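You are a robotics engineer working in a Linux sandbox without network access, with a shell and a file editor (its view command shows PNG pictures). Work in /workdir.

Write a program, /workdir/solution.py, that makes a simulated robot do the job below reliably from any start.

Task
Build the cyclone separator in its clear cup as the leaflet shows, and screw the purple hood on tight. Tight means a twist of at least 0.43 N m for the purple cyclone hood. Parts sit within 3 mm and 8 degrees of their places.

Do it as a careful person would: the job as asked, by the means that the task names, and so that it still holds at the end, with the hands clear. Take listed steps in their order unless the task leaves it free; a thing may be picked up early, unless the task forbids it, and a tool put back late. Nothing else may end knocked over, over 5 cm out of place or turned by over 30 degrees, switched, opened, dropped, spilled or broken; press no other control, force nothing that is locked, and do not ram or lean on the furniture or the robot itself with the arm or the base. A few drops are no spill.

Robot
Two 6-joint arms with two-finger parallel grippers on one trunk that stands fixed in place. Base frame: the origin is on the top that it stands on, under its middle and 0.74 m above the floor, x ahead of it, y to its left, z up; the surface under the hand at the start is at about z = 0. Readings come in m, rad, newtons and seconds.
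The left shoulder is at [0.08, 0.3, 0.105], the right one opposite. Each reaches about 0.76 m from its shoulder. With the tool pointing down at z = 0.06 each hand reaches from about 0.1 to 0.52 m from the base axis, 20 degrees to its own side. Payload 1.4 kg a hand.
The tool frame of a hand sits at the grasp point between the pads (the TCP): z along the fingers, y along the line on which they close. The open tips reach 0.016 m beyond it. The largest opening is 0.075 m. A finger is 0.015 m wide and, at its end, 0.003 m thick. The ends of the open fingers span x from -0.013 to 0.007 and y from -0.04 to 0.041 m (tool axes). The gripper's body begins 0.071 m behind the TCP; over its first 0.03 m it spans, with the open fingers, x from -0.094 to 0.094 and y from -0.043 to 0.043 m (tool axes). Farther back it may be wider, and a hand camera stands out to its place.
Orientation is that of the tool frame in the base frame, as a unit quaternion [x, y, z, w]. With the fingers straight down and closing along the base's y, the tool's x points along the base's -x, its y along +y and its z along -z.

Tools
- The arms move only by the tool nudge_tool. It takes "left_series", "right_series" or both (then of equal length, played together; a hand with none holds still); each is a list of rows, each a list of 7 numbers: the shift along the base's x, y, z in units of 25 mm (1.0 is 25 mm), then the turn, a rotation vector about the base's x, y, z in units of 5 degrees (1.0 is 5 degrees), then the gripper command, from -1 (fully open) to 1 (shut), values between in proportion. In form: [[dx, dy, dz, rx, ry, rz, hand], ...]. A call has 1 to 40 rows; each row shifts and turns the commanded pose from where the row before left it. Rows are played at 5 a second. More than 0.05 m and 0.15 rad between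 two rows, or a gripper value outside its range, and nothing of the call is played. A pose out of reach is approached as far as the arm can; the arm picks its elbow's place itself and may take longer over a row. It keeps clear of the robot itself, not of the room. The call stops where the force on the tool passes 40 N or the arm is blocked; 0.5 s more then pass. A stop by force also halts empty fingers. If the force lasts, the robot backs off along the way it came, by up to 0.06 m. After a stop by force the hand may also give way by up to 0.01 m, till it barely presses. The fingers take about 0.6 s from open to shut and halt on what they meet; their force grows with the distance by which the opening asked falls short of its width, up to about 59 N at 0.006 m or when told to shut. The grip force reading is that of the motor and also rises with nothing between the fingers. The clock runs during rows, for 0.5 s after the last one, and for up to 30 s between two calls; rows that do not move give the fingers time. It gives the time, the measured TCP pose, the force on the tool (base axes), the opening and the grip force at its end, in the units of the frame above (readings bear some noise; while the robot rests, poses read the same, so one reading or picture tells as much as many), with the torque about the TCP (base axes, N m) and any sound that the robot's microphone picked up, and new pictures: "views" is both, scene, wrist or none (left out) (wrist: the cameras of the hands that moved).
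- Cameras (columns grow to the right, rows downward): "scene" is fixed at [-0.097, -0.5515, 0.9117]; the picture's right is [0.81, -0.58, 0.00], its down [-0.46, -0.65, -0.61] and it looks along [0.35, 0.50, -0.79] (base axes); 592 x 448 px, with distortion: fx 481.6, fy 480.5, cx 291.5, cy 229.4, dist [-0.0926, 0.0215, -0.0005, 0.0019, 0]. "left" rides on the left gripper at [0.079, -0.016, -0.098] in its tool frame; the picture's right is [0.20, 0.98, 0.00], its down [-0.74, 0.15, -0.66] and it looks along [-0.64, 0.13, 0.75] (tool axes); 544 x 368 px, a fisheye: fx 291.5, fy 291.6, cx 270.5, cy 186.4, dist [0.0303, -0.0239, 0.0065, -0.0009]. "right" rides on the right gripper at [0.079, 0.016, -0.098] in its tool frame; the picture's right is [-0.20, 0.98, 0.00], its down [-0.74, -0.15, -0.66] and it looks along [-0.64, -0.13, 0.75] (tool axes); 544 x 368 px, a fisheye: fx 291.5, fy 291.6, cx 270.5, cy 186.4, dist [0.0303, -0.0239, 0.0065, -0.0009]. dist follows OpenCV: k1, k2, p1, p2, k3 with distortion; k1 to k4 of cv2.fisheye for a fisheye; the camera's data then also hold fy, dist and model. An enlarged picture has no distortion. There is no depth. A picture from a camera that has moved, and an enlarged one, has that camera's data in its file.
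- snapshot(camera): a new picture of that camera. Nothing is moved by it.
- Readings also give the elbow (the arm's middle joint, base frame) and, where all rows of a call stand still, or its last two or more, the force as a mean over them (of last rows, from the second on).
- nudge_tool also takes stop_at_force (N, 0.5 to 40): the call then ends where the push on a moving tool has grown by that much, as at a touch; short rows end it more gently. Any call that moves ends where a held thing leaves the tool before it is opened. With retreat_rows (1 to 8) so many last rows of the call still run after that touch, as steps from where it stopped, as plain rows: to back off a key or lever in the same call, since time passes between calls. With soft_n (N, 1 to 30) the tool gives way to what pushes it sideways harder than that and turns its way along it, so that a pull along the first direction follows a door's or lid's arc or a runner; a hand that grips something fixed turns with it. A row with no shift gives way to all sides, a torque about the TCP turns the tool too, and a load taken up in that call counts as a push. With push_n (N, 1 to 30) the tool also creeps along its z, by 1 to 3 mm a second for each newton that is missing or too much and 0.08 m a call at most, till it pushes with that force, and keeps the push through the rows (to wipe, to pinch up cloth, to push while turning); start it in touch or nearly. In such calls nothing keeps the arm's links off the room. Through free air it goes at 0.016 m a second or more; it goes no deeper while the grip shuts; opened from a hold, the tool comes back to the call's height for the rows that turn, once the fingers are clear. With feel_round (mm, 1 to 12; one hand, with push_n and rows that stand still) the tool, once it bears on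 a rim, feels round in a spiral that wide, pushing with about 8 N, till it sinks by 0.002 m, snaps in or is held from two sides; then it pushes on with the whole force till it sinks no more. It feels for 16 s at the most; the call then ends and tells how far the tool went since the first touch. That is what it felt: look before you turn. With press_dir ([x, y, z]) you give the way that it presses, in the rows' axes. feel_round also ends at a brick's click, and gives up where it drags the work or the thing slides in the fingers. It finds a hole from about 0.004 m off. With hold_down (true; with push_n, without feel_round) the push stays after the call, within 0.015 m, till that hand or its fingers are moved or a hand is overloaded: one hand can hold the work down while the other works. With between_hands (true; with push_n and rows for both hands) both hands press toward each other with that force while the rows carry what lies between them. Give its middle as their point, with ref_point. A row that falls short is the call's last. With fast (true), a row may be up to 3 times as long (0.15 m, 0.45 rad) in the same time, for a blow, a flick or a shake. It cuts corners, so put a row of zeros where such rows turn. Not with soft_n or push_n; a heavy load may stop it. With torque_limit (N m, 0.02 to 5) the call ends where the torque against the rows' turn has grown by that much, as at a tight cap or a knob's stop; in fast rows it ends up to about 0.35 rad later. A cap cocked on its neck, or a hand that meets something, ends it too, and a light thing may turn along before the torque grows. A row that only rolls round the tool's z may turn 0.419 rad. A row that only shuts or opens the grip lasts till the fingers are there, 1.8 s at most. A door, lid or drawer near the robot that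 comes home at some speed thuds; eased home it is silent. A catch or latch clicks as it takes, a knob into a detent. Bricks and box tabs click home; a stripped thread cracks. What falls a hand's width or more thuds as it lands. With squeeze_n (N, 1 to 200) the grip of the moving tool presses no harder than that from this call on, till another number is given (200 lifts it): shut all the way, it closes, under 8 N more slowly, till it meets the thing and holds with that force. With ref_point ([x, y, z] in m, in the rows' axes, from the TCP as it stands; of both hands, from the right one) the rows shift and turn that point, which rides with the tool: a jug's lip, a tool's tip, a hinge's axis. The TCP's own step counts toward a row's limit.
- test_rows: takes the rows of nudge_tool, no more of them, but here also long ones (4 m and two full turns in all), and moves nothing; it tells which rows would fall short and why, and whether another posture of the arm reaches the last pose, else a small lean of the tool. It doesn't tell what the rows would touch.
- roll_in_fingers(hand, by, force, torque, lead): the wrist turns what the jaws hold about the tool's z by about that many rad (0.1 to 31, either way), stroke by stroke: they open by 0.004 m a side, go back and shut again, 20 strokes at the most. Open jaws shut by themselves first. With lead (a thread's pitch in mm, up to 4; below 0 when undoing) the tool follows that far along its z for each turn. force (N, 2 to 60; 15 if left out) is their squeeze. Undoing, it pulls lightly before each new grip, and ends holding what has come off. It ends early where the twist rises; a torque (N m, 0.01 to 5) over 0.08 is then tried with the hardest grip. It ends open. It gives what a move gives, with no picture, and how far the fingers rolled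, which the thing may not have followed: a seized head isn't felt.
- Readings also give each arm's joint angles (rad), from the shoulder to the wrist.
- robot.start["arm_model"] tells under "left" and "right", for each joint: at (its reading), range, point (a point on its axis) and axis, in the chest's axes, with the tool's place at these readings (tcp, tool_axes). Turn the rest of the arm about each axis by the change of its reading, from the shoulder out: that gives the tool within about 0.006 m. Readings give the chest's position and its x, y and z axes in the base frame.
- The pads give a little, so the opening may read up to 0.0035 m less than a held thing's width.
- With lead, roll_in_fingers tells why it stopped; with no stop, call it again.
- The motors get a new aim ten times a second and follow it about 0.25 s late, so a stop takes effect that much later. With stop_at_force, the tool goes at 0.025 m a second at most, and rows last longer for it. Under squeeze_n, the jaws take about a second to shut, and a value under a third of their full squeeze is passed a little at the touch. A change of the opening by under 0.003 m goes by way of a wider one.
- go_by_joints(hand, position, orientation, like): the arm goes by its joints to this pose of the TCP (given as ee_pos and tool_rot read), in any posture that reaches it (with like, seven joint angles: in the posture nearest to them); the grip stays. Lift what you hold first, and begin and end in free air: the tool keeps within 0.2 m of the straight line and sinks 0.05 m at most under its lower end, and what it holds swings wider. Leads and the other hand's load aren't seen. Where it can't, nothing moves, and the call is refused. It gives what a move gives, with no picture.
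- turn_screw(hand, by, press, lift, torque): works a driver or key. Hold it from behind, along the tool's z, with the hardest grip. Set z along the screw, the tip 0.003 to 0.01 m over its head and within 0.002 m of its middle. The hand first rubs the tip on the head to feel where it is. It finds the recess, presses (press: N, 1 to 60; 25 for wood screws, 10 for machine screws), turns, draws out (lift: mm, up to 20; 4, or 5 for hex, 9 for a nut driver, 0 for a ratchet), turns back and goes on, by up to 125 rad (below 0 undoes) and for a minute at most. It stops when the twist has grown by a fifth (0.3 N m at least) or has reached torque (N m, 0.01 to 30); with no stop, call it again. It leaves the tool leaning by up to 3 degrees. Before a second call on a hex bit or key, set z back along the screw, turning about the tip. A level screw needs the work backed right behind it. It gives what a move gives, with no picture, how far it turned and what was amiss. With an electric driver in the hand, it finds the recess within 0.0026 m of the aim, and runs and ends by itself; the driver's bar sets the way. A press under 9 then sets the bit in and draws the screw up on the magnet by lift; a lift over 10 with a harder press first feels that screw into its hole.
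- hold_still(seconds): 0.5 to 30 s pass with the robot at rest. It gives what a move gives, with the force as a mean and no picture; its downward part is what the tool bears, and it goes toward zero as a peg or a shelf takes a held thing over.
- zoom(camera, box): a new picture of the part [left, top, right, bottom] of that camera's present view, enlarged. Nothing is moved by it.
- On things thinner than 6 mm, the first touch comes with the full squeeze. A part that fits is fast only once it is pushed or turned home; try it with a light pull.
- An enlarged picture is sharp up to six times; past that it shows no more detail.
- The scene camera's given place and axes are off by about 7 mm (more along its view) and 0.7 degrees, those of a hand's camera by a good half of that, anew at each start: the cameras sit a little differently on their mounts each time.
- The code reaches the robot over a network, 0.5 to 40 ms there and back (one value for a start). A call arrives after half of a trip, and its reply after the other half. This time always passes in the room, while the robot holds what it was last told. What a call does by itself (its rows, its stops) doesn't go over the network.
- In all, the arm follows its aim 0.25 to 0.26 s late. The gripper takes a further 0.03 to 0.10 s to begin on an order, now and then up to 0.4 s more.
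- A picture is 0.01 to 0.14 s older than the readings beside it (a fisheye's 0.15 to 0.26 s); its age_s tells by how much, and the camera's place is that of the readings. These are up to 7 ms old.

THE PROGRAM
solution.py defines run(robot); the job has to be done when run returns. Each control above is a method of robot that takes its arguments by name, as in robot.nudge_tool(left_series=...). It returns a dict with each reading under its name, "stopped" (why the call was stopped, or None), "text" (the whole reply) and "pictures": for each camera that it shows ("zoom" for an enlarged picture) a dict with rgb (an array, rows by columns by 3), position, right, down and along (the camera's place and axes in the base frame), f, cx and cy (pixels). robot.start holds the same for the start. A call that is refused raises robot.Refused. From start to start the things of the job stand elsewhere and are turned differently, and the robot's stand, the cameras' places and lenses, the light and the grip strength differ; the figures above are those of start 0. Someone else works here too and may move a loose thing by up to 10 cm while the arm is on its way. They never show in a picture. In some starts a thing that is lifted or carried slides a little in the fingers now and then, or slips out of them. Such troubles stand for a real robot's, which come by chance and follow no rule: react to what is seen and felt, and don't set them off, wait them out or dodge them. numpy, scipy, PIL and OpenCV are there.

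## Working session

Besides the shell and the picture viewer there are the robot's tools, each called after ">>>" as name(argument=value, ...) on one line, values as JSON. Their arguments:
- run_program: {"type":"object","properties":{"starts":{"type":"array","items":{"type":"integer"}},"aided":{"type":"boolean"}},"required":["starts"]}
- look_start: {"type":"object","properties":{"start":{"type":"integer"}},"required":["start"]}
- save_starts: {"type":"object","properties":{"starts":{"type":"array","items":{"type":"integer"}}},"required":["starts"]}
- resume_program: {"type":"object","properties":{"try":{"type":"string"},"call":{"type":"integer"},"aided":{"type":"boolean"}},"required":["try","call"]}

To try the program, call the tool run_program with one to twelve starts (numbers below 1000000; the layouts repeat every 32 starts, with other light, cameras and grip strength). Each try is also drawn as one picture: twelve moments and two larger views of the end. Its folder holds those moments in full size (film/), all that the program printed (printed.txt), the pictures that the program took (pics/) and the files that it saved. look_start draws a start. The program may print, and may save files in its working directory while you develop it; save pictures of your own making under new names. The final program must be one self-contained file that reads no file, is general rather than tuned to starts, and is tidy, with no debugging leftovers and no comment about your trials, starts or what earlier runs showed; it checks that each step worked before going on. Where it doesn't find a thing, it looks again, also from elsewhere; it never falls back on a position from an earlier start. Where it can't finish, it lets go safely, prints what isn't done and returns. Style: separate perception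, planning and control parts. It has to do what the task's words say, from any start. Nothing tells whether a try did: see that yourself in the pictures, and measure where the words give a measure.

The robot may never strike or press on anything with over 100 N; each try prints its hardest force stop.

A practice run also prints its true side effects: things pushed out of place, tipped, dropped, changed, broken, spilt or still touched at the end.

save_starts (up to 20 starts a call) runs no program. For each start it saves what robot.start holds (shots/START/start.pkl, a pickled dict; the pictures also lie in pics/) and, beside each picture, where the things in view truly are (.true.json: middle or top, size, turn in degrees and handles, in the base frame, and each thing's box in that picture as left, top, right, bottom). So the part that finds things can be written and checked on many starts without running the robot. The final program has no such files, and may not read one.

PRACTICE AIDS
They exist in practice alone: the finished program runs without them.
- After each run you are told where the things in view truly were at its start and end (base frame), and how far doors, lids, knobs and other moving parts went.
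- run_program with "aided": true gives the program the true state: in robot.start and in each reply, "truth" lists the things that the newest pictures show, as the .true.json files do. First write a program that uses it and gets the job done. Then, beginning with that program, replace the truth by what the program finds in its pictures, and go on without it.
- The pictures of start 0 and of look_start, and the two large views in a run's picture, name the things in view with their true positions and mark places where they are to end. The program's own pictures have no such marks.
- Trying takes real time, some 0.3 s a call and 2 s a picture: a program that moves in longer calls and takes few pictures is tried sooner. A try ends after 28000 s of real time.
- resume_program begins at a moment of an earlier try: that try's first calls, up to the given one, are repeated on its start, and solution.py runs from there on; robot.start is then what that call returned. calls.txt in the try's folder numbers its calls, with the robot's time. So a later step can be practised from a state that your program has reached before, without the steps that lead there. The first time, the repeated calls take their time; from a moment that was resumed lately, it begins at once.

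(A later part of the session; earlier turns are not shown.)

```bash
cd /workdir; ls; wc -l src/*
```

```text
__pycache__
build.sh
dev
dump.py
mk.sh
mont.py
notes.sh
old
pics
runs
shots
show.py
solution.py
src
start0
   229 src/a_geometry.py
   317 src/b_shapes.py
   326 src/c1_views.py
   312 src/c2_finding.py
   395 src/d_planning.py
   243 src/e_control.py
   404 src/f_scouting.py
   240 src/g_job.py
  2466 total
```

```bash
cd /workdir; cat src/a_geometry.py src/b_shapes.py
```

```text
"""Builds the cyclone separator in its cup and screws the hood on.

The file has five parts: geometry (poses, kinematics, the parts' shapes),
perception (finding things in pictures, calibrating the arms), planning
(grasps and collision-free paths), control (moves, grips, screwing) and the
job that ties them together. Units are metres and radians; poses are 4x4
matrices in the base frame, and most helpers also take stacks of them.
"""
import itertools
from collections import Counter
from contextlib import suppress
from dataclasses import dataclass, field, replace
from functools import cached_property

import cv2
import numpy as np
from scipy.optimize import linear_sum_assignment
from scipy.spatial.transform import Rotation

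MM = 0.001
DEG = np.pi / 180
SIX_WAYS = np.vstack([np.eye(3), -np.eye(3)])


class Trouble(Exception):
    """A step did not work; it may be tried again."""


class OutOfReach(Trouble):
    """The arm cannot take a posture, so the step has to be tried in another way."""


# =============================================================================
# Geometry: poses
# =============================================================================

def shift(x=0.0, y=0.0, z=0.0):
    x, y, z = np.broadcast_arrays(x, y, z)
    pose = np.zeros(x.shape + (4, 4)) + np.eye(4)
    pose[..., 0, 3], pose[..., 1, 3], pose[..., 2, 3] = x, y, z
    return pose


def turn(axis, angle):
    i, j = (axis + 1) % 3, (axis + 2) % 3
    pose = np.zeros(np.shape(angle) + (4, 4)) + np.eye(4)
    pose[..., i, i] = pose[..., j, j] = np.cos(angle)
    pose[..., j, i] = np.sin(angle)
    pose[..., i, j] = -np.sin(angle)
    return pose


def rx(angle):
    return turn(0, angle)


def ry(angle):
    return turn(1, angle)


def rz(angle):
    return turn(2, angle)


inv = np.linalg.inv
norm = np.linalg.norm


def place(pose):
    return pose[..., :3, 3]


def apply(pose, points):
    """The points (n x 3) carried by each pose."""
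    return points @ pose[..., :3, :3].swapaxes(-1, -2) + pose[..., None, :3, 3]


def frame(axes, origin):
    """The pose with these three axes (made square) and this origin."""
    u, _, vt = np.linalg.svd(np.array(axes, float).T)
    pose = shift(*origin)
    pose[:3, :3] = u @ vt
    return pose


def twist(step, centre):
    """Shift by step[:3] and turn by the rotation vector step[3:] about centre."""
    step = np.asarray(step, float)
    rotation = Rotation.from_rotvec(step[..., 3:].reshape(-1, 3)).as_matrix()
    pose = np.zeros(step.shape[:-1] + (4, 4)) + np.eye(4)
    pose[..., :3, :3] = rotation.reshape(step.shape[:-1] + (3, 3))
    pose[..., :3, 3] = centre + step[..., :3] - pose[..., :3, :3] @ centre
    return pose


def gap(to, start):
    """The shift and rotation vector that lead from one pose to another."""
    rotation = to[..., :3, :3] @ start[..., :3, :3].swapaxes(-1, -2)
    vector = Rotation.from_matrix(rotation.reshape(-1, 3, 3)).as_rotvec()
    return np.concatenate([place(to) - place(start),
                           vector.reshape(rotation.shape[:-1])], -1)


def line(start, end, count=8):
    """Poses evenly spaced on the straight way, both ends included."""
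    steps = np.linspace(0, 1, count)[:, None] * gap(end, start)
    return twist(steps, place(start)) @ start


def tilt(pose):
    return np.arccos(np.clip(pose[..., 2, 2], -1, 1))


def heading(pose):
    return np.arctan2(pose[1, 0] - pose[0, 1], pose[0, 0] + pose[1, 1])


def levelled(pose, height=0.0):
    return shift(*place(pose)[:2], height) @ rz(heading(pose))


def wrap(angle, period=2 * np.pi):
    return (angle + period / 2) % period - period / 2


def grid(*axes):
    """All combinations of the values, as one flat array for each axis."""
    return [values.ravel() for values in np.meshgrid(*axes, indexing="ij")]


def span(limit, step):
    count = round(limit / step)
    return np.arange(-count, count + 1) * step


# =============================================================================
# Geometry: the arms
# =============================================================================

SIDE = {"left": 1.0, "right": -1.0}
BASE = np.array([0.06, 0.30, 0.105])
SHOULDER, UPPER_ARM, FOREARM, WRIST, CRANK = 0.02, 0.264, 0.2523, 0.074, 0.2402
FLANGE_TO_TCP = shift(0.044, 0, 0.1663)
JOINT_LOW = np.array([-2.58, -1.535, 0.035, -1.5359, 0.035, -2.059])
JOINT_HIGH = np.array([3.019, 2.059, 3.054, 1.5359, 3.1067, 2.059])
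SAG = np.array([(0, 0.4, 0, 0, 0, 0), (0, 0.25, 0.2, 0, 0, 0), (0, 0.07, 0.07, 0.65, 0, 0)]) * DEG
FULL_OPENING = 0.075
DOWN = np.diag([-1.0, 1.0, -1.0, 1.0])


def pointing(yaw, pitch, roll=0.0):
    """The tool facing along yaw, its fingers pitched outward from straight down."""
    return rz(yaw) @ ry(-pitch) @ rx(roll) @ DOWN


def link_poses(side, joints):
    """Poses of the upper arm, the forearm, the wrist link and the tool."""
    q = np.moveaxis(joints, -1, 0)
    upper = shift(*BASE * (1, side, 1)) @ rz(-side * q[0]) @ shift(SHOULDER) @ ry(q[1])
    fore = upper @ shift(z=UPPER_ARM) @ ry(q[2] - CRANK)
    wrist = fore @ shift(z=FOREARM) @ ry(q[3] + CRANK)
    flange = wrist @ shift(z=WRIST) @ rx(-side * (q[4] - np.pi / 2)) @ rz(-side * q[5])
    return upper, fore, wrist, flange @ FLANGE_TO_TCP


def forward(side, joints):
    return link_poses(side, joints)[3]


def backward(side, tool):
    """The joint angles for tool poses; NaN where they are too far away."""
    x, y, z = np.moveaxis(place(tool @ inv(FLANGE_TO_TCP)) - BASE * (1, side, 1), -1, 0)
    azimuth = np.arctan2(y, x)
    local = rz(-azimuth) @ tool
    sway = -np.arcsin(np.clip(local[..., 1, 2], -1, 1))
    slope = np.arctan2(local[..., 0, 2], local[..., 2, 2]) % (2 * np.pi)
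    rest = rx(-sway) @ ry(-slope) @ local
    roll = np.arctan2(rest[..., 1, 0], rest[..., 0, 0])
    out = np.hypot(x, y) - SHOULDER - WRIST * np.sin(slope)
    up = z - WRIST * np.cos(slope)
    cosine = (out ** 2 + up ** 2 - UPPER_ARM ** 2 - FOREARM ** 2) / (2 * UPPER_ARM * FOREARM)
    bend = np.arccos(np.where(np.abs(cosine) < 1, cosine, np.nan))
    lean = np.arctan2(out, up) - np.arctan2(FOREARM * np.sin(bend),
                                            UPPER_ARM + FOREARM * np.cos(bend))
    return np.stack([-side * azimuth, lean, bend + CRANK, slope - lean - bend - CRANK,
                     np.pi / 2 - side * sway, -side * roll], -1)


def joint_room(joints):
    """The least distance to a joint limit; negative where there is no solution."""
    room = np.minimum(joints - JOINT_LOW, JOINT_HIGH - joints).min(-1)
    return np.nan_to_num(room, nan=-1.0)


def sag(joints):
    """How far the three lifting joints give under the arm's own weight."""
    levers = np.sin(np.cumsum(joints[..., 1:4], -1) - (0, CRANK, 0))
    return levers @ SAG


class ArmModel:
    """Where the tool and the hand camera truly are for given joint readings.

    The 18 errors are six joint offsets, a twist of the arm's base and a twist
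    of the camera on its mount.
    """

    def __init__(self, side, mount, errors=np.zeros(18)):
        self.side, self.nominal_mount, self.errors = side, mount, errors
        self.foot = BASE * (1, side, 0)
        self.base = twist(errors[6:12], self.foot)
        self.mount = twist(errors[12:], place(mount)) @ mount

    def changed(self, step):
        return ArmModel(self.side, self.nominal_mount, self.errors + step)

    def links(self, joints):
        true = joints + self.errors[:6] + sag(joints)
        return [self.base @ pose for pose in link_poses(self.side, true)]

    def tool(self, joints):
        return self.links(joints)[3]

    def camera(self, joints):
        return self.tool(joints) @ self.mount

    def solve(self, tool):
        joints = backward(self.side, inv(self.base) @ tool) - self.errors[:6]
        return joints - sag(joints)


# =============================================================================
# Geometry: the things (sizes in millimetres, z up from each thing's foot)
# =============================================================================

SMOOTH = 0


def circle(radius, count, z=0.0):
    angle = np.arange(count) * 2 * np.pi / count
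    return np.c_[radius * np.cos(angle), radius * np.sin(angle), np.full(count, z)]


def dabs(*rings):
    """Points on level circles (r, z) that show a thing's colour from any side."""
    return np.vstack([circle(r, 8, z) for r, z in rings]) * MM


def six(radius, size, z):
    return [(x, y, z, size) for x, y, _ in circle(radius, 6)]


def box_edges(box):
    corners = list(itertools.product(*box))
    return [(a, b) for a, b in itertools.combinations(corners, 2)
            if np.count_nonzero(np.subtract(a, b)) == 1 and b[2] == box[2][1]]


def outside(*beyond):
    """Distance to a block, from how far a point lies beyond each pair of its faces."""
    return (np.sqrt(sum(np.maximum(b, 0) ** 2 for b in beyond))
            + np.minimum(np.max(beyond, 0), 0))


class Shape:
    """A turned profile and boxes, with the edges that a camera sees on them.

    profile: (r, z) points up the outside and down the inside; a third value
    marks one without a visible crease. holes, rings: level circles (x, y, z, r),
    those of holes going right through. For collision checks only: bands (inner r,
    outer r, low z, high z) that enclose the profile, and blocks (further boxes).
    """

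    def __init__(self, profile=(), holes=(), rings=(), boxes=(), lines=(), bands=(), blocks=()):
        def metres(values, *shape):
            return np.array(values, float).reshape(-1, *shape) * MM

        creases = [(0, 0, p[1], p[0]) for p in profile if p[0] and len(p) == 2]
        self.profile = metres([p[:2] for p in profile], 2)
        self.holes = metres(holes, 4)
        self.rings = metres([*rings, *holes, *creases], 4)
        self.bends = [self.profile[i - 1:i + 2] for i in range(1, len(profile) - 1)
                      if len(profile[i]) == 3]
        self.boxes = metres(boxes, 3, 2)
        self.lines = metres([*lines, *(e for box in boxes for e in box_edges(box))], 2, 3)
        self.bands = metres(bands, 4)
        self.blocks = metres([*boxes, *blocks], 3, 2)
        self.hull = np.vstack(
            [circle(r * part, int(r * part / 0.002) + 1, z) for _, r, low, high in self.bands
             for part, z in ((1, low), (0.7, low), (0.35, low), (1, high))]
            + [list(itertools.product(*box)) for box in self.blocks])
        self.middle = (self.hull.min(0) + self.hull.max(0)) / 2
        self.size = norm(self.hull - self.middle, axis=1).max()
        self.radius = self.bands[:, 1].max(initial=0)

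    def distance(self, points):
        x, y, z = points.T
        r = np.hypot(x, y)
        return np.min(
            [outside(np.maximum(r - outer, inner - r if inner else -1),
                     np.maximum(low - z, z - high)) for inner, outer, low, high in self.bands]
            + [outside(*np.maximum(box[:, 0] - points, points - box[:, 1]).T)
               for box in self.blocks], 0)

    def outline(self, eye):
        """The straight sides of the profile as seen from the eye."""
        sides = []
        for (r0, z0), (r1, z1) in zip(self.profile, self.profile[1:]):
            if z1 - z0 > 0.0035:
                cosine = (r0 + (r1 - r0) * (eye[2] - z0) / (z1 - z0)) / (norm(eye[:2]) + 1e-9)
                if abs(cosine) < 0.95:
                    for angle in np.arctan2(eye[1], eye[0]) + np.arccos(cosine) * np.r_[1, -1]:
                        c, s = np.cos(angle), np.sin(angle)
                        sides.append(np.array([[r0 * c, r0 * s, z0], [r1 * c, r1 * s, z1]]))
        return sides

    def edges(self, eye, step):
        """Points along all edges, and the edges' directions there."""
        points, directions = [], []
        for x, y, z, r in self.rings:
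            unit = circle(1, max(10, int(2 * np.pi * r / step)))
            points.append(unit * r + (x, y, z))
            directions.append(np.cross((0, 0, 1), unit))
        for bend in self.bends:
            (r, z), (dr, dz) = bend[1], np.diff(bend, axis=0).T
            unit = circle(1, max(10, int(2 * np.pi * r / step)))
            facing = np.outer(unit @ eye - r, dz) - (eye[2] - z) * dr
            unit = unit[facing.prod(1) < 0]
            points.append(unit * r + (0, 0, z))
            directions.append(np.cross((0, 0, 1), unit))
        for a, b in [*self.lines, *self.outline(eye)]:
            count = max(1, int(norm(b - a) / step))
            points.append(a + (b - a) * (np.arange(count)[:, None] + 0.5) / count)
            directions.append(np.tile((b - a) / norm(b - a), (count, 1)))
        return np.vstack(points), np.vstack(directions)

    def hides(self, points, eye):
        """Which points this shape hides from the eye."""
        rays = eye - points
        far = norm(rays, axis=1)
        rays = rays / far[:, None]
        rays[np.abs(rays) < 1e-9] = 1e-9
        hidden = np.zeros(len(points), bool)
        skin = 0.05 * MM

        def between(t):
            return (t > 0.4 * MM) & (t < far)

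        for (r0, z0), (r1, z1) in zip(self.profile, self.profile[1:]):
            if z0 == z1:
                t = (z0 - points[:, 2]) / rays[:, 2]
                hit = points[:, :2] + t[:, None] * rays[:, :2]
                r = norm(hit, axis=1)
                solid = (norm(hit[:, None] - self.holes[:, :2], axis=2) > self.holes[:, 3]).all(1)
                hidden |= between(t) & solid & ((r - r0) * (r - r1) <= 0)
                continue
            slope = (r1 - r0) / (z1 - z0)
            r = r0 + slope * (points[:, 2] - z0) - skin * np.sign(z1 - z0)
            a = (rays[:, :2] ** 2).sum(1) - (slope * rays[:, 2]) ** 2
            b = (points[:, :2] * rays[:, :2]).sum(1) - r * slope * rays[:, 2]
            square = b * b - a * ((points[:, :2] ** 2).sum(1) - r * r)
            for root in np.sqrt(np.maximum(square, 0)) * np.c_[[1, -1]]:
                t = (root - b) / a
                z = points[:, 2] + t * rays[:, 2]
                hidden |= (square > 0) & between(t) & ((z - z0) * (z - z1) <= 0)
        for box in self.boxes:
            t = (box.T[:, None] + skin * np.r_[1, -1][:, None, None] - points) / rays
            enter, leave = t.min(0).max(1), t.max(0).min(1)
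            hidden |= (leave > np.maximum(enter, 0.4 * MM)) & (enter < far)
        return hidden


@dataclass(frozen=True, eq=False)
class Kind:
    """A kind of thing; for a part also how it is gripped and where it goes (mm)."""
    name: str
    shape: Shape
    colour: str = ""
    dabs: np.ndarray = None
    period: float = 0.0     # the turn after which it looks the same; 0 if round
    tips: float = 0.0       # height of the fingertips on it
    width: float = 0.0      # what the fingers read when they hold it
    slack: float = 3.5      # by how much that reading may differ
    aside: float = 0.0      # distance of a pinched wall from its axis
    squeeze: float = 200.0  # newtons
    seat: float = 0.0       # height of its foot when it is built in
    entry: float = 0.0      # height of its foot when it first has to fit closely
    clear: float = 0.0      # height of its foot for passing over the assembly
    floats: bool = False    # whether it stays where it is put, as its seat does not centre it
    lying: tuple = ()       # tilt (degrees) and height of its foot when on its side


TUBE = Kind(
    "grey dust tube",
    Shape([(20.1, 0, SMOOTH), (25.5, 0), (25.5, 43.2), (23, 43.2, SMOOTH), (23, 65.7),
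           (22, 67, SMOOTH), (20.1, 67), (20.1, 0, SMOOTH)], bands=[(0, 25.5, 0, 67)]),
    "grey", dabs((17, 14), (17, 32), (17, 52)),
    tips=49, width=47.5, slack=6, seat=14, entry=34, clear=104, lying=(90, 25.5))
SKIRT = Kind(
    "orange dust skirt",
    Shape([(50, 0), (50, 3), (27, 15.5), (27, 28), (23.6, 28), (23.6, 13), (50, 0, SMOOTH)],
          bands=[(0, 50, 0, 6), (0, 44, 6, 13), (0, 30, 13, 28)]),
    "orange", dabs((44, 6), (34, 12)),
    tips=18, width=52.7, seat=45, entry=89, clear=104)
SHROUD = Kind(
    "mesh shroud",
    Shape([(46, 0), (48.6, 0), (48.6, 24, SMOOTH), (55.2, 24), (57, 30, SMOOTH), (60.5, 30),
           (60.5, 32), (56, 32, SMOOTH), (56, 50), (54.4, 50), (53, 33.2, SMOOTH), (46, 33.2),
           (46, 0, SMOOTH)], bands=[(46, 49, 0, 24), (46, 60.5, 24, 33), (53, 56, 33, 50)]),
    "black", dabs((48, 14), (56, 30), (55, 42)),
    tips=37, width=3, slack=2.1, aside=54.5, seat=59, entry=89, clear=104)
DECK = Kind(
    "white cone deck",
    Shape([(0, 0), (52, 0), (52, 6), (7.9, 6), (7.9, 19.4), (0, 19.4)], holes=six(35, 10, 6),
          rings=six(35, 10, 0), bands=[(0, 52, 0, 6), (0, 8, 6, 20)]),
    "white", dabs((48, 6), (18, 6)),
    period=60 * DEG, tips=9, width=14.5, seat=92, entry=109, clear=124, floats=True)
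CONE = Kind(
    "yellow cyclone cone",
    Shape([(0, 0), (4.4, 0), (9.5, 24, SMOOTH), (9.5, 30, SMOOTH), (12, 30), (12, 54), (9.1, 54),
           (9.1, 27, SMOOTH), (0, 27)], bands=[(0, 9.5, 0, 30), (0, 12, 30, 54)]),
    "yellow", dabs((3, 16), (6, 31), (6, 44)),
    tips=42, width=22.3, squeeze=15, seat=68, entry=98, clear=138, lying=(76, 4.3))
DISC = Kind(
    "blue vortex disc",
    Shape([(0, 9), (50, 9), (50, 12.3), (10.9, 12.3), (10.9, 32.5), (8.4, 36), (0, 36)],
          holes=six(35.2, 3.9, 12.5), bands=[(0, 50, 0, 13), (0, 11, 13, 36)]),
    "blue", dabs((44, 13), (22, 13)),
    period=60 * DEG, tips=19, width=20.4, seat=113, entry=122, clear=138, floats=True)
CARTRIDGE = Kind(
    "small pleated cartridge",
    Shape([(11.5, 0, SMOOTH), (27, 0), (27, 3.7), (27, 26.6), (27, 30), (12.6, 30),
           (11.5, 29, SMOOTH), (11.5, 0, SMOOTH)], bands=[(0, 27, 0, 30)]),
    "charcoal", dabs((20, 8), (20, 26)),
    tips=12, width=52.9, seat=126, entry=149, clear=164, floats=True, lying=(90, 27))
HOOD = Kind(
    "purple cyclone hood",
    Shape([(0, 0), (65, 0), (65, 12.2), (65, 51, SMOOTH), (63, 55.3, SMOOTH), (34.2, 81.8, SMOOTH),
           (20.4, 81.8), (20.4, 106), (15.8, 106), (15.8, 81.8, SMOOTH), (0, 81.8)],
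          bands=[(0, 65, 0, 58), (0, 58, 58, 70), (0, 45, 70, 82), (0, 21, 82, 106)]),
    "purple", dabs((52, 25), (48, 55)),
    tips=85, width=40.1, seat=85.5, entry=109, clear=174)
BUILD_ORDER = [TUBE, SKIRT, SHROUD, DECK] + 6 * [CONE] + [DISC, CARTRIDGE, HOOD]
HOLE_CIRCLE = 35 * MM
THREAD_LEAD = 4.3 * MM / (2 * np.pi)

JIG = Kind(
    "jig with the clear cup",
    Shape([(0, 10.2), (61, 10.2), (61, 21.2), (0, 21.2)],
          rings=[(x, y, 9.7, 3.9) for x in (-68, 92) for y in (-68, 68)]
          + [(0, 0, 89, 61), (0, 0, 89.6, 58)],
          boxes=[((-78, 102), (-78, 78), (0, 8.6))] + [(x, y, (8.6, 25)) for x, y in (
              ((-73.5, -61.8), (-13.8, 13.8)), ((-13.8, 13.8), (61.8, 73.5)),
              ((-13.8, 13.8), (-73.5, -61.8)), ((61.5, 90), (9.8, 21.4)),
              ((61.5, 90), (-21.4, -9.8)))],
          bands=[(58, 61, 9, 89), (0, 58, 9, 21)],
          blocks=[((61, 93), (-9, 9), (9, 80)), ((93, 102), (-13, 13), (9, 25))]),
    "wood", np.c_[tuple(grid((-66, -45, 45, 66), (-66, -52, 52, 66), [9]))] * MM, period=2 * np.pi)
STAND_HOLES = [(x, y, 40, 10) for x in (-25, 25) for y in (-50, 0, 50)]
STAND = Kind("cone stand", Shape(rings=STAND_HOLES, boxes=[((-50, 50), (-75, 75), (0, 40))]),
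             "wood", dabs((42, 15), (42, 38), (8, 40)), period=np.pi)
MAST = Kind("camera mast", Shape(bands=[(0, 52, 0, 45), (0, 35, 45, 90), (0, 15, 90, 200)]))
MAST_COVERS = [np.array(balls) * MM for balls in (
    [(0, 0, 25, 52)], [(0, 0, 60, 28), (-160, 0, 540, 28)], [(-110, 0, 650, 95)])]
ARM_FOOT = Kind("foot of an arm", Shape(blocks=[((-38, 38), (-100, 100), (0, 20))],
                                        bands=[(0, 48, 0, 140)]))
LEAFLET_ZONE = Kind("zone of the leaflet, behind the jig", Shape(
    blocks=[((247 + z * 0.566, 460), (-212, 212), (z, z + 22)) for z in range(0, 265, 22)]))
NEIGHBOUR_ZONES = Kind("neighbouring workplaces, beside the jig", Shape(
    blocks=[(x, sorted((side * y, side * 1200)), (0, top)) for side in (-1, 1)
            for x, y, top in (((-200, 500), 465, 65), ((170, 500), 620, 280))]))

FINGER_ROWS = [(12.5, 2.5, (2, -6)), (6, 3, (1.5, -6, -14)), (-2, 3.5, (1, -10, -23)),
               (-13, 4.5, (0, -12, -24, -36)), (-28, 8, (-3, -22, -41, -60)),
               (-48, 13, (-10, -33, -56, -79))]
FINGER_EDGES = [((4.8, 40.8, 13.7), (4.3, 45.7, -12.3)), ((4.3, 45.7, -12.3), (3.2, 62.1, -48.9)),
                ((4.7, 37.7, 14.1), (-6.5, 37.1, 12.0)), ((-6.5, 37.1, 12.0), (-56.9, 41.4, -27.2))]
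OPEN_FINGERS = Kind("open fingers", Shape(
    lines=np.vstack([FINGER_EDGES, np.multiply(FINGER_EDGES, (1, -1, 1))]),
    blocks=[((-57, 5), (-62, 62), (-49, 15))]))
PAD = np.array([-2, 0, 10]) * MM


def finger_balls(opening):
    """Balls (x, y, z, r) in the tool frame that fill the two fingers."""
    return np.array([(x, side * (opening / MM / 2 + r), z, r) for side in (-1, 1)
                     for z, r, places in FINGER_ROWS for x in places]) * MM


def hand_balls(side):
    """Balls in the tool frame that fill the gripper's body (12) and its camera (3)."""
    rails = [(x, y, -76, 18) for x in (-12, -44, -78) for y in (-42, 0, 42)]
    motor = [(-44, 0, z, 36) for z in (-110, -140, -170)]
    camera = [(15, -8 * side, -120, 16), (50, -12 * side, -120, 16), (87, -18 * side, -107, 27)]
    return np.array(rails + motor + camera) * MM


def along_z(radius, start, end, x=0.0):
    return np.array([(x, 0, z, radius) for z in np.linspace(start, end, 7)]) * MM


LINK_BALLS = [along_z(40, 45, 264), along_z(42, 0, 252, -12),
              np.array([(0, 0, 0, 42), (0, 0, 40, 40), (0, 0, 74, 40), (-48, 0, 74, 36)]) * MM]


def moved_balls(pose, balls):
    centres = apply(pose, balls[:, :3])
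    return np.concatenate([centres, np.broadcast_to(balls[:, 3:], centres[..., :1].shape)], -1)


def arm_balls(model, joints):
    """Balls in the base frame that fill a whole arm, but for its fingers."""
    parts = zip(model.links(joints), LINK_BALLS + [hand_balls(model.side)])
    return np.concatenate([moved_balls(pose, balls) for pose, balls in parts], -2)


def arm_covers(model, joints, opening, margin):
    """Groups of balls whose hulls cover an arm in a picture; the last is its camera."""
    *links, tool = model.links(joints)
    groups = [moved_balls(pose, balls) for pose, balls in zip(links, LINK_BALLS)]
    groups.append(moved_balls(model.base @ shift(*model.foot), along_z(48, 20, 100)))
    for finger in np.split(finger_balls(opening), 2):
        groups += [moved_balls(tool, part) for part in (finger[:12], finger[8:])]
    groups += np.split(moved_balls(tool, hand_balls(model.side)), [12])
    return [balls + (0, 0, 0, margin) for balls in groups]


@dataclass(eq=False)
class Thing:
    kind: Kind
    pose: np.ndarray
    fixed: bool = False

    @property
    def middle(self):
        return apply(self.pose, self.kind.shape.middle[None])[0]

    @property
    def hull(self):
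        return apply(self.pose, self.kind.shape.hull)

    def distance(self, points):
        return self.kind.shape.distance(apply(inv(self.pose), points))

    def at(self, pose):
        return Thing(self.kind, pose, self.fixed)
```

```bash
cd /workdir; cat src/c1_views.py
```

```text
# =============================================================================
# Perception: pictures
# =============================================================================

# Log red/green, log blue/green and log brightness against the table: means, then spreads.
COLOURS = {
    "table": ((0, 0, 0), (0.04, 0.04, 0.45)),
    "grey": ((0.11, -0.05, -0.4), (0.05, 0.06, 0.6)),
    "black": ((0.11, -0.04, -1.2), (0.08, 0.08, 0.45)),
    "charcoal": ((0.16, -0.06, -0.65), (0.06, 0.06, 0.35)),
    "white": ((0.19, -0.13, 0.5), (0.07, 0.07, 0.25)),
    "wood": ((0.39, -0.46, -0.05), (0.08, 0.1, 0.4)),
    "yellow": ((0.4, -1.25, -0.4), (0.12, 0.3, 0.7)),
    "orange": ((0.87, -0.8, -0.3), (0.18, 0.3, 0.5)),
    "blue": ((-0.33, 0.41, -0.35), (0.13, 0.13, 0.4)),
    "purple": ((0.53, 0.57, -0.6), (0.17, 0.2, 0.5)),
}


def tints(rgb):
    red, green, blue = np.moveaxis(np.log(rgb + 6), -1, 0)
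    return np.stack([red - green, blue - green, (red + green + blue) / 3], -1)


class Lens:
    """Maps points in a camera's own frame to pixels."""

    def __init__(self, picture):
        self.height, self.width = picture["rgb"].shape[:2]
        self.focal = np.array([picture["f"], picture.get("fy", picture["f"])])
        self.centre = np.array([picture["cx"], picture["cy"]])
        self.model, self.dist = picture.get("model"), picture.get("dist")

    def pixels(self, points):
        flat, depth = points[..., :2], points[..., 2:]
        if self.model == "fisheye":
            r = norm(flat, axis=-1, keepdims=True) + 1e-12
            angle = np.minimum(np.arctan2(r, depth), 1.6)
            flat = flat / r * angle * np.polyval([*self.dist[::-1], 1], angle ** 2)
        else:
            flat = flat / np.maximum(depth, 1e-4)
            if self.model:
                k1, k2, p1, p2, k3 = self.dist
                x, y = flat[..., :1], flat[..., 1:]
                r2 = x * x + y * y
                flat = (flat * (np.polyval([k3, k2, k1, 1], r2) + 2 * p1 * y + 2 * p2 * x)
                        + r2 * (p2, p1))
        return flat * self.focal + self.centre

    def inside(self, pixels, border=3):
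        return ((pixels > border) & (pixels < np.subtract((self.width, self.height), border + 1))
                ).all(-1)

    def box_round(self, points, least):
        """A square box inside the picture that holds as many of the points as it can."""
        size = np.array([self.width, self.height])
        pixels = np.clip(self.pixels(points), 0, size)
        low, high = pixels.min(0), pixels.max(0)
        half = np.clip((high - low).max() / 2 + 4, least / 2, size.min() / 2)
        middle = np.clip((low + high) / 2, half, size - half)
        return [int(value) for value in (*(middle - half), *(middle + half))]


def reported_pose(picture):
    return frame([picture["right"], picture["down"], picture["along"]], picture["position"])


class View:
    """A picture, its camera's pose, and which of its pixels the robot covers."""

    def __init__(self, picture, pose, covers):
        self.picture, self.lens, self.pose = picture, Lens(picture), pose
        self.covered = np.zeros(picture["rgb"].shape[:2], np.uint8)
        self.table_tint, self.likenesses, self.edges = None, {}, {}
        for balls in covers:
            self.cover(balls)

    def cover(self, balls):
        centres = apply(inv(self.pose), balls[:, :3])
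        ahead = centres[:, 2] > balls[:, 3] + 0.01
        if ahead.any():
            sphere = np.vstack([circle(1.08, 8), circle(0.75, 4, 0.75), circle(0.75, 4, -0.75)])
            outline = self.lens.pixels(centres[ahead, None] + balls[ahead, 3:, None] * sphere)
            hull = cv2.convexHull(np.clip(outline, -9000, 9000).reshape(-1, 2).astype(np.int32))
            cv2.fillConvexPoly(self.covered, hull, 1)
            cv2.polylines(self.covered, [hull], True, 1, 5)

    def project(self, points):
        return self.lens.pixels((points - place(self.pose)) @ self.pose[:3, :3])

    def scale(self, point):
        """Pixels to the metre at that point."""
        return self.lens.focal[0] / norm(point - place(self.pose), axis=-1)

    def index(self, pixels):
        rounded = np.clip(pixels + 0.5, 0, (self.lens.width - 1, self.lens.height - 1)).astype(int)
        return rounded[..., 1], rounded[..., 0]

    def shows(self, points):
        pixels = self.project(points)
        return self.lens.inside(pixels) & (self.covered[self.index(pixels)] == 0)

    def unhidden(self, points, things):
        """Which of the points (n x 3) are in view with none of the things before them."""
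        seen, eye = self.shows(points), place(self.pose)
        rays = points - eye
        for thing in things:
            shape, middle = thing.kind.shape, thing.middle - eye
            along = np.clip(rays @ middle / (rays * rays).sum(1), 0, 1)
            near = seen & (norm(rays * along[:, None] - middle, axis=1) < shape.size)
            if near.any():
                local = apply(inv(thing.pose), np.vstack([eye, points[near]]))
                seen[near] = ~shape.hides(local[1:], local[0])
        return seen

    @cached_property
    def smooth(self):
        return cv2.GaussianBlur(self.picture["rgb"].astype(np.float32), (0, 0), 0.7)

    def measure_table(self, points):
        """The table's tint, taken as that of the bluer among these points; None if few show."""
        points = points[self.shows(points)]
        if len(points) < 100:
            return None
        found = tints(self.smooth[self.index(self.project(points))])
        low, high = np.percentile(found[:, 0], (10, 35))
        return np.median(found[(found[:, 0] >= low) & (found[:, 0] <= high)], 0)

    def likeness(self, colour, points):
        """How much the picture has that colour at the points, and which of them it shows."""
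        if colour not in self.likenesses:
            seen = tints(self.smooth[::2, ::2]) - self.table_tint
            like, table = (np.exp(-0.5 * (((seen - mean) / spread) ** 2).sum(-1))
                           for mean, spread in (COLOURS[colour], COLOURS["table"]))
            self.likenesses[colour] = (like / (like + table + 0.04)).astype(np.float16)
        pixels = self.project(points)
        rows, columns = self.index(pixels)
        shown = self.lens.inside(pixels) & (self.covered[rows, columns] == 0)
        return self.likenesses[colour][rows // 2, columns // 2] * shown, shown

    def coarseness(self, point):
        """By how much the picture is shrunk for a first search round that point."""
        return int(np.clip(round(self.scale(point) / 1300), 2, 6))

    def edge_maps(self, shrink):
        """For twelve directions, how much of an edge lies near each pixel of the shrunk picture."""
        if shrink not in self.edges:
            image = cv2.GaussianBlur(self.smooth, (0, 0), 0.4 * shrink)
            dx, dy = (cv2.Sobel(image, cv2.CV_32F, i, 1 - i) * shrink / 8 for i in (1, 0))
            xx, xy, yy, level = (
                cv2.resize(values.sum(2), None, None, 1 / shrink, 1 / shrink, cv2.INTER_AREA)
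                for values in (dx * dx, dx * dy, dy * dy, image / 3))
            strength = (xx + yy) / (level + 40) ** 2
            strength /= strength + 0.08 ** 2
            angle = np.arctan2(2 * xy, xx - yy) / 2
            maps = []
            for direction in np.arange(12, dtype=np.float32) * np.pi / 12:
                near = cv2.GaussianBlur(strength * np.cos(angle - direction) ** 12, (0, 0), 0.9)
                maps.append(1.5 * (near - 0.7 * cv2.blur(near, (15, 15))))
            self.edges[shrink] = np.array(maps, np.float16)
        return self.edges[shrink]

    def edge_score(self, pixels, normals, shrink):
        """How well each set of pixels lies on edges that run across the normals."""
        direction = np.round(np.arctan2(normals[:, 1], normals[:, 0]) / (np.pi / 12)).astype(int)
        rows, columns = self.index(pixels)
        usable = self.lens.inside(pixels) & (self.covered[rows, columns] == 0)
        maps = self.edge_maps(shrink)
        values = maps[direction % 12, np.minimum(rows // shrink, maps.shape[1] - 1),
                      np.minimum(columns // shrink, maps.shape[2] - 1)]
        return (values * usable).sum(-1, dtype=float)

    def edges_across(self, pixels, normals, width):
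        """Offsets along each normal of the four strongest edges, and their strengths."""
        offsets = np.arange(-width - 2, width + 3.0)
        spots = pixels[:, None] + normals[:, None] * offsets[:, None]
        sideways = normals[:, None, ::-1] * (1.2, -1.2)
        colours = sum(cv2.remap(self.smooth, (spots + k * sideways).astype(np.float32), None,
                                cv2.INTER_CUBIC, borderMode=cv2.BORDER_REPLICATE)
                      for k in (-1, 0, 1)) / 3
        slope = norm(colours[:, 2:] - colours[:, :-2], axis=2)
        before, here, after = slope[:, :-2], slope[:, 1:-1], slope[:, 2:]
        exact = offsets[2:-2] + (before - after) / 2 / np.minimum(before - 2 * here + after, -1e-6)
        contrast = here / (colours[:, 2:-2].mean(2) + 40)
        peak = (here > before) & (here >= after) & (contrast > 0.025)
        strength = peak * contrast ** 2 / (contrast ** 2 + 0.08 ** 2)
        best = np.argsort(-strength, axis=1)[:, :4]
        return np.take_along_axis(exact, best, 1), np.take_along_axis(strength, best, 1)


# =============================================================================
# Perception: laying the shapes' edges on those in the pictures
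# =============================================================================

class Outline:
    """The edge points of some things that one view should show."""

    def __init__(self, view, things, others):
        points, directions = [], []
        for thing in things:
            eye = place(inv(thing.pose) @ view.pose)
            step = min(5 / view.scale(thing.middle), thing.kind.shape.size / 6)
            local, along = thing.kind.shape.edges(eye, max(step, thing.kind.shape.size / 40))
            points.append(apply(thing.pose, local))
            directions.append(along @ thing.pose[:3, :3].T)
        points, directions = np.vstack(points), np.vstack(directions)
        seen = view.unhidden(points, [*things, *others])
        self.view, self.points = view, points[seen]
        self.pixels = view.project(self.points)
        tangents = view.project(self.points + 1e-4 * directions[seen]) - self.pixels
        self.normals = tangents[:, ::-1] * (-1, 1) / (norm(tangents, axis=1, keepdims=True) + 1e-12)

    def search(self, width):
        self.offsets, self.strengths = self.view.edges_across(self.pixels, self.normals, width)

    def compare(self, motion, centre, spread):
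        """For each moved point: its distance to an edge, a weight, and a Jacobian row."""
        points = apply(motion, self.points)
        moved = ((self.view.project(points + 1e-5 * np.eye(4, 3, -1)[:, None]) - self.pixels)
                 * self.normals).sum(-1)
        misses = self.offsets - moved[0][:, None]
        weights = self.strengths * np.exp(-0.5 * (misses / spread) ** 2)
        total = weights.sum(1) + 1e-12
        sure = np.minimum(1, 1.5 * (weights * self.strengths).sum(1) / total)
        slopes = (moved[1:] - moved[0]).T / 1e-5
        return ((weights * misses).sum(1) / total, sure * total / (total + 0.15),
                np.c_[slopes, np.cross(points - centre, slopes)])


@dataclass
class Fit:
    pose: np.ndarray            # where the first of the things turned out to be
    motion: np.ndarray          # what moves them all there
    support: float = 0.0        # the share of their edges that was found
    count: int = 0              # how many edge points were in view
    information: np.ndarray = field(default_factory=lambda: np.zeros((6, 6)))

    @property
    def worth(self):
        return self.support * self.count / (self.count + 20)


def outlines(views, things, others, motion):
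    moved = [thing.at(motion @ thing.pose) for thing in things]
    found = (Outline(view, moved, others) for view in views)
    return [outline for outline in found if len(outline.points) >= 8]


def refine(views, things, others, centre, doubt, motion):
    """Improves a motion of the things; doubt is the covariance of a twist round centre."""
    trust, anchor, first = inv(doubt), shift(*centre), things[0]
    shrink = max(view.coarseness(first.middle) for view in views)
    spin = np.r_[0, 0, 0, (motion @ first.pose)[:3, 2]]
    no_spin = np.outer(spin, spin) * (0 if first.kind.period else 1e10)     # for round things
    for width in sorted({3 * shrink, 6, 3}, reverse=True):
        seen, start = outlines(views, things, others, motion), motion
        if not seen:
            return Fit(first.pose, np.eye(4))
        for outline in seen:
            outline.search(width)
        for spread in np.geomspace(width / 2, max(width / 5, 0.7), 4):
            pivot = place(motion @ anchor)
            rows = [outline.compare(motion @ inv(start), pivot, spread) for outline in seen]
            misses, weights, jacobian = map(np.concatenate, zip(*rows))
            weighted = jacobian.T * weights / spread ** 2 / max(1, weights.sum() / 60)
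            information = weighted @ jacobian
            pull = weighted @ misses - trust @ gap(motion @ anchor, anchor)
            motion = twist(np.linalg.solve(information + trust + no_spin, pull), pivot) @ motion
    pose = motion @ first.pose
    if not first.kind.period:
        pose = pose @ rz(-heading(inv(first.pose) @ pose))
    return Fit(pose, motion, weights.mean(), len(weights), information)


def promising(views, things, others, motions, count):
    """The few distinct motions that put most edges of the things on edges in the views."""
    seen = outlines(views, things, others, np.eye(4))
    if not seen:
        return
    scores, total = np.zeros(len(motions)), sum(len(outline.points) for outline in seen)
    for outline in seen:
        view, step = outline.view, 1 + total * len(motions) // 800000
        shrink = view.coarseness(things[0].middle)
        pixels = view.project(apply(motions, outline.points[::step]))
        scores += step * view.edge_score(pixels, outline.normals[::step], shrink) / (total + 20)
    probe = view.project(apply(motions, outline.points[::len(outline.points) // 8]))
    for _ in range(count):
        best = scores.argmax()
        if np.isfinite(scores[best]):
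            yield scores[best], motions[best]
        scores[norm(probe - probe[best], axis=2).max(1) < 3 * shrink] = -np.inf


def align(views, options, others, doubt, trials, centre=None, tries=2, kept=0):
    """Finds which option (a list of things) matches the views best, and how it must move.

    The trials are twists to start from; they and the doubt are about the centre,
    or about the middle of an option's first thing.
    """
    starts = []
    for things in options:
        pivot = things[0].middle if centre is None else centre
        starts += [(score, things, pivot, motion) for score, motion
                   in promising(views, things, others, twist(trials, pivot), tries)]
    starts.sort(key=lambda start: -start[0])
    best = Fit(options[0][0].pose, np.eye(4))
    for _, things, pivot, motion in starts[:kept or tries]:
        fit = refine(views, things, others, pivot, doubt, motion)
        if fit.worth > 0.7 * best.worth:
            again = refine(views, things, others, pivot, doubt, fit.motion)
            best = max(best, fit, again, key=lambda fit: fit.worth)
    return best


def doubts(*sigmas, axes=np.eye(4)):
    """The covariance of a twist from six spreads (mm, degrees) along the given axes."""
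    root = np.kron(np.eye(2), axes[:3, :3]) * np.array(sigmas) * np.repeat([MM, DEG], 3)
    return root @ root.T


def trial_twists(x=(0,), y=(0,), z=(0,), about_x=(0,), about_y=(0,), about_z=(0,), axes=np.eye(4)):
    """All combinations of shifts (mm) and turns (degrees) along the given axes."""
    steps = np.c_[tuple(grid(x, y, z, about_x, about_y, about_z))] * np.repeat([MM, DEG], 3)
    return (steps.reshape(-1, 3) @ axes[:3, :3].T).reshape(-1, 6)
```

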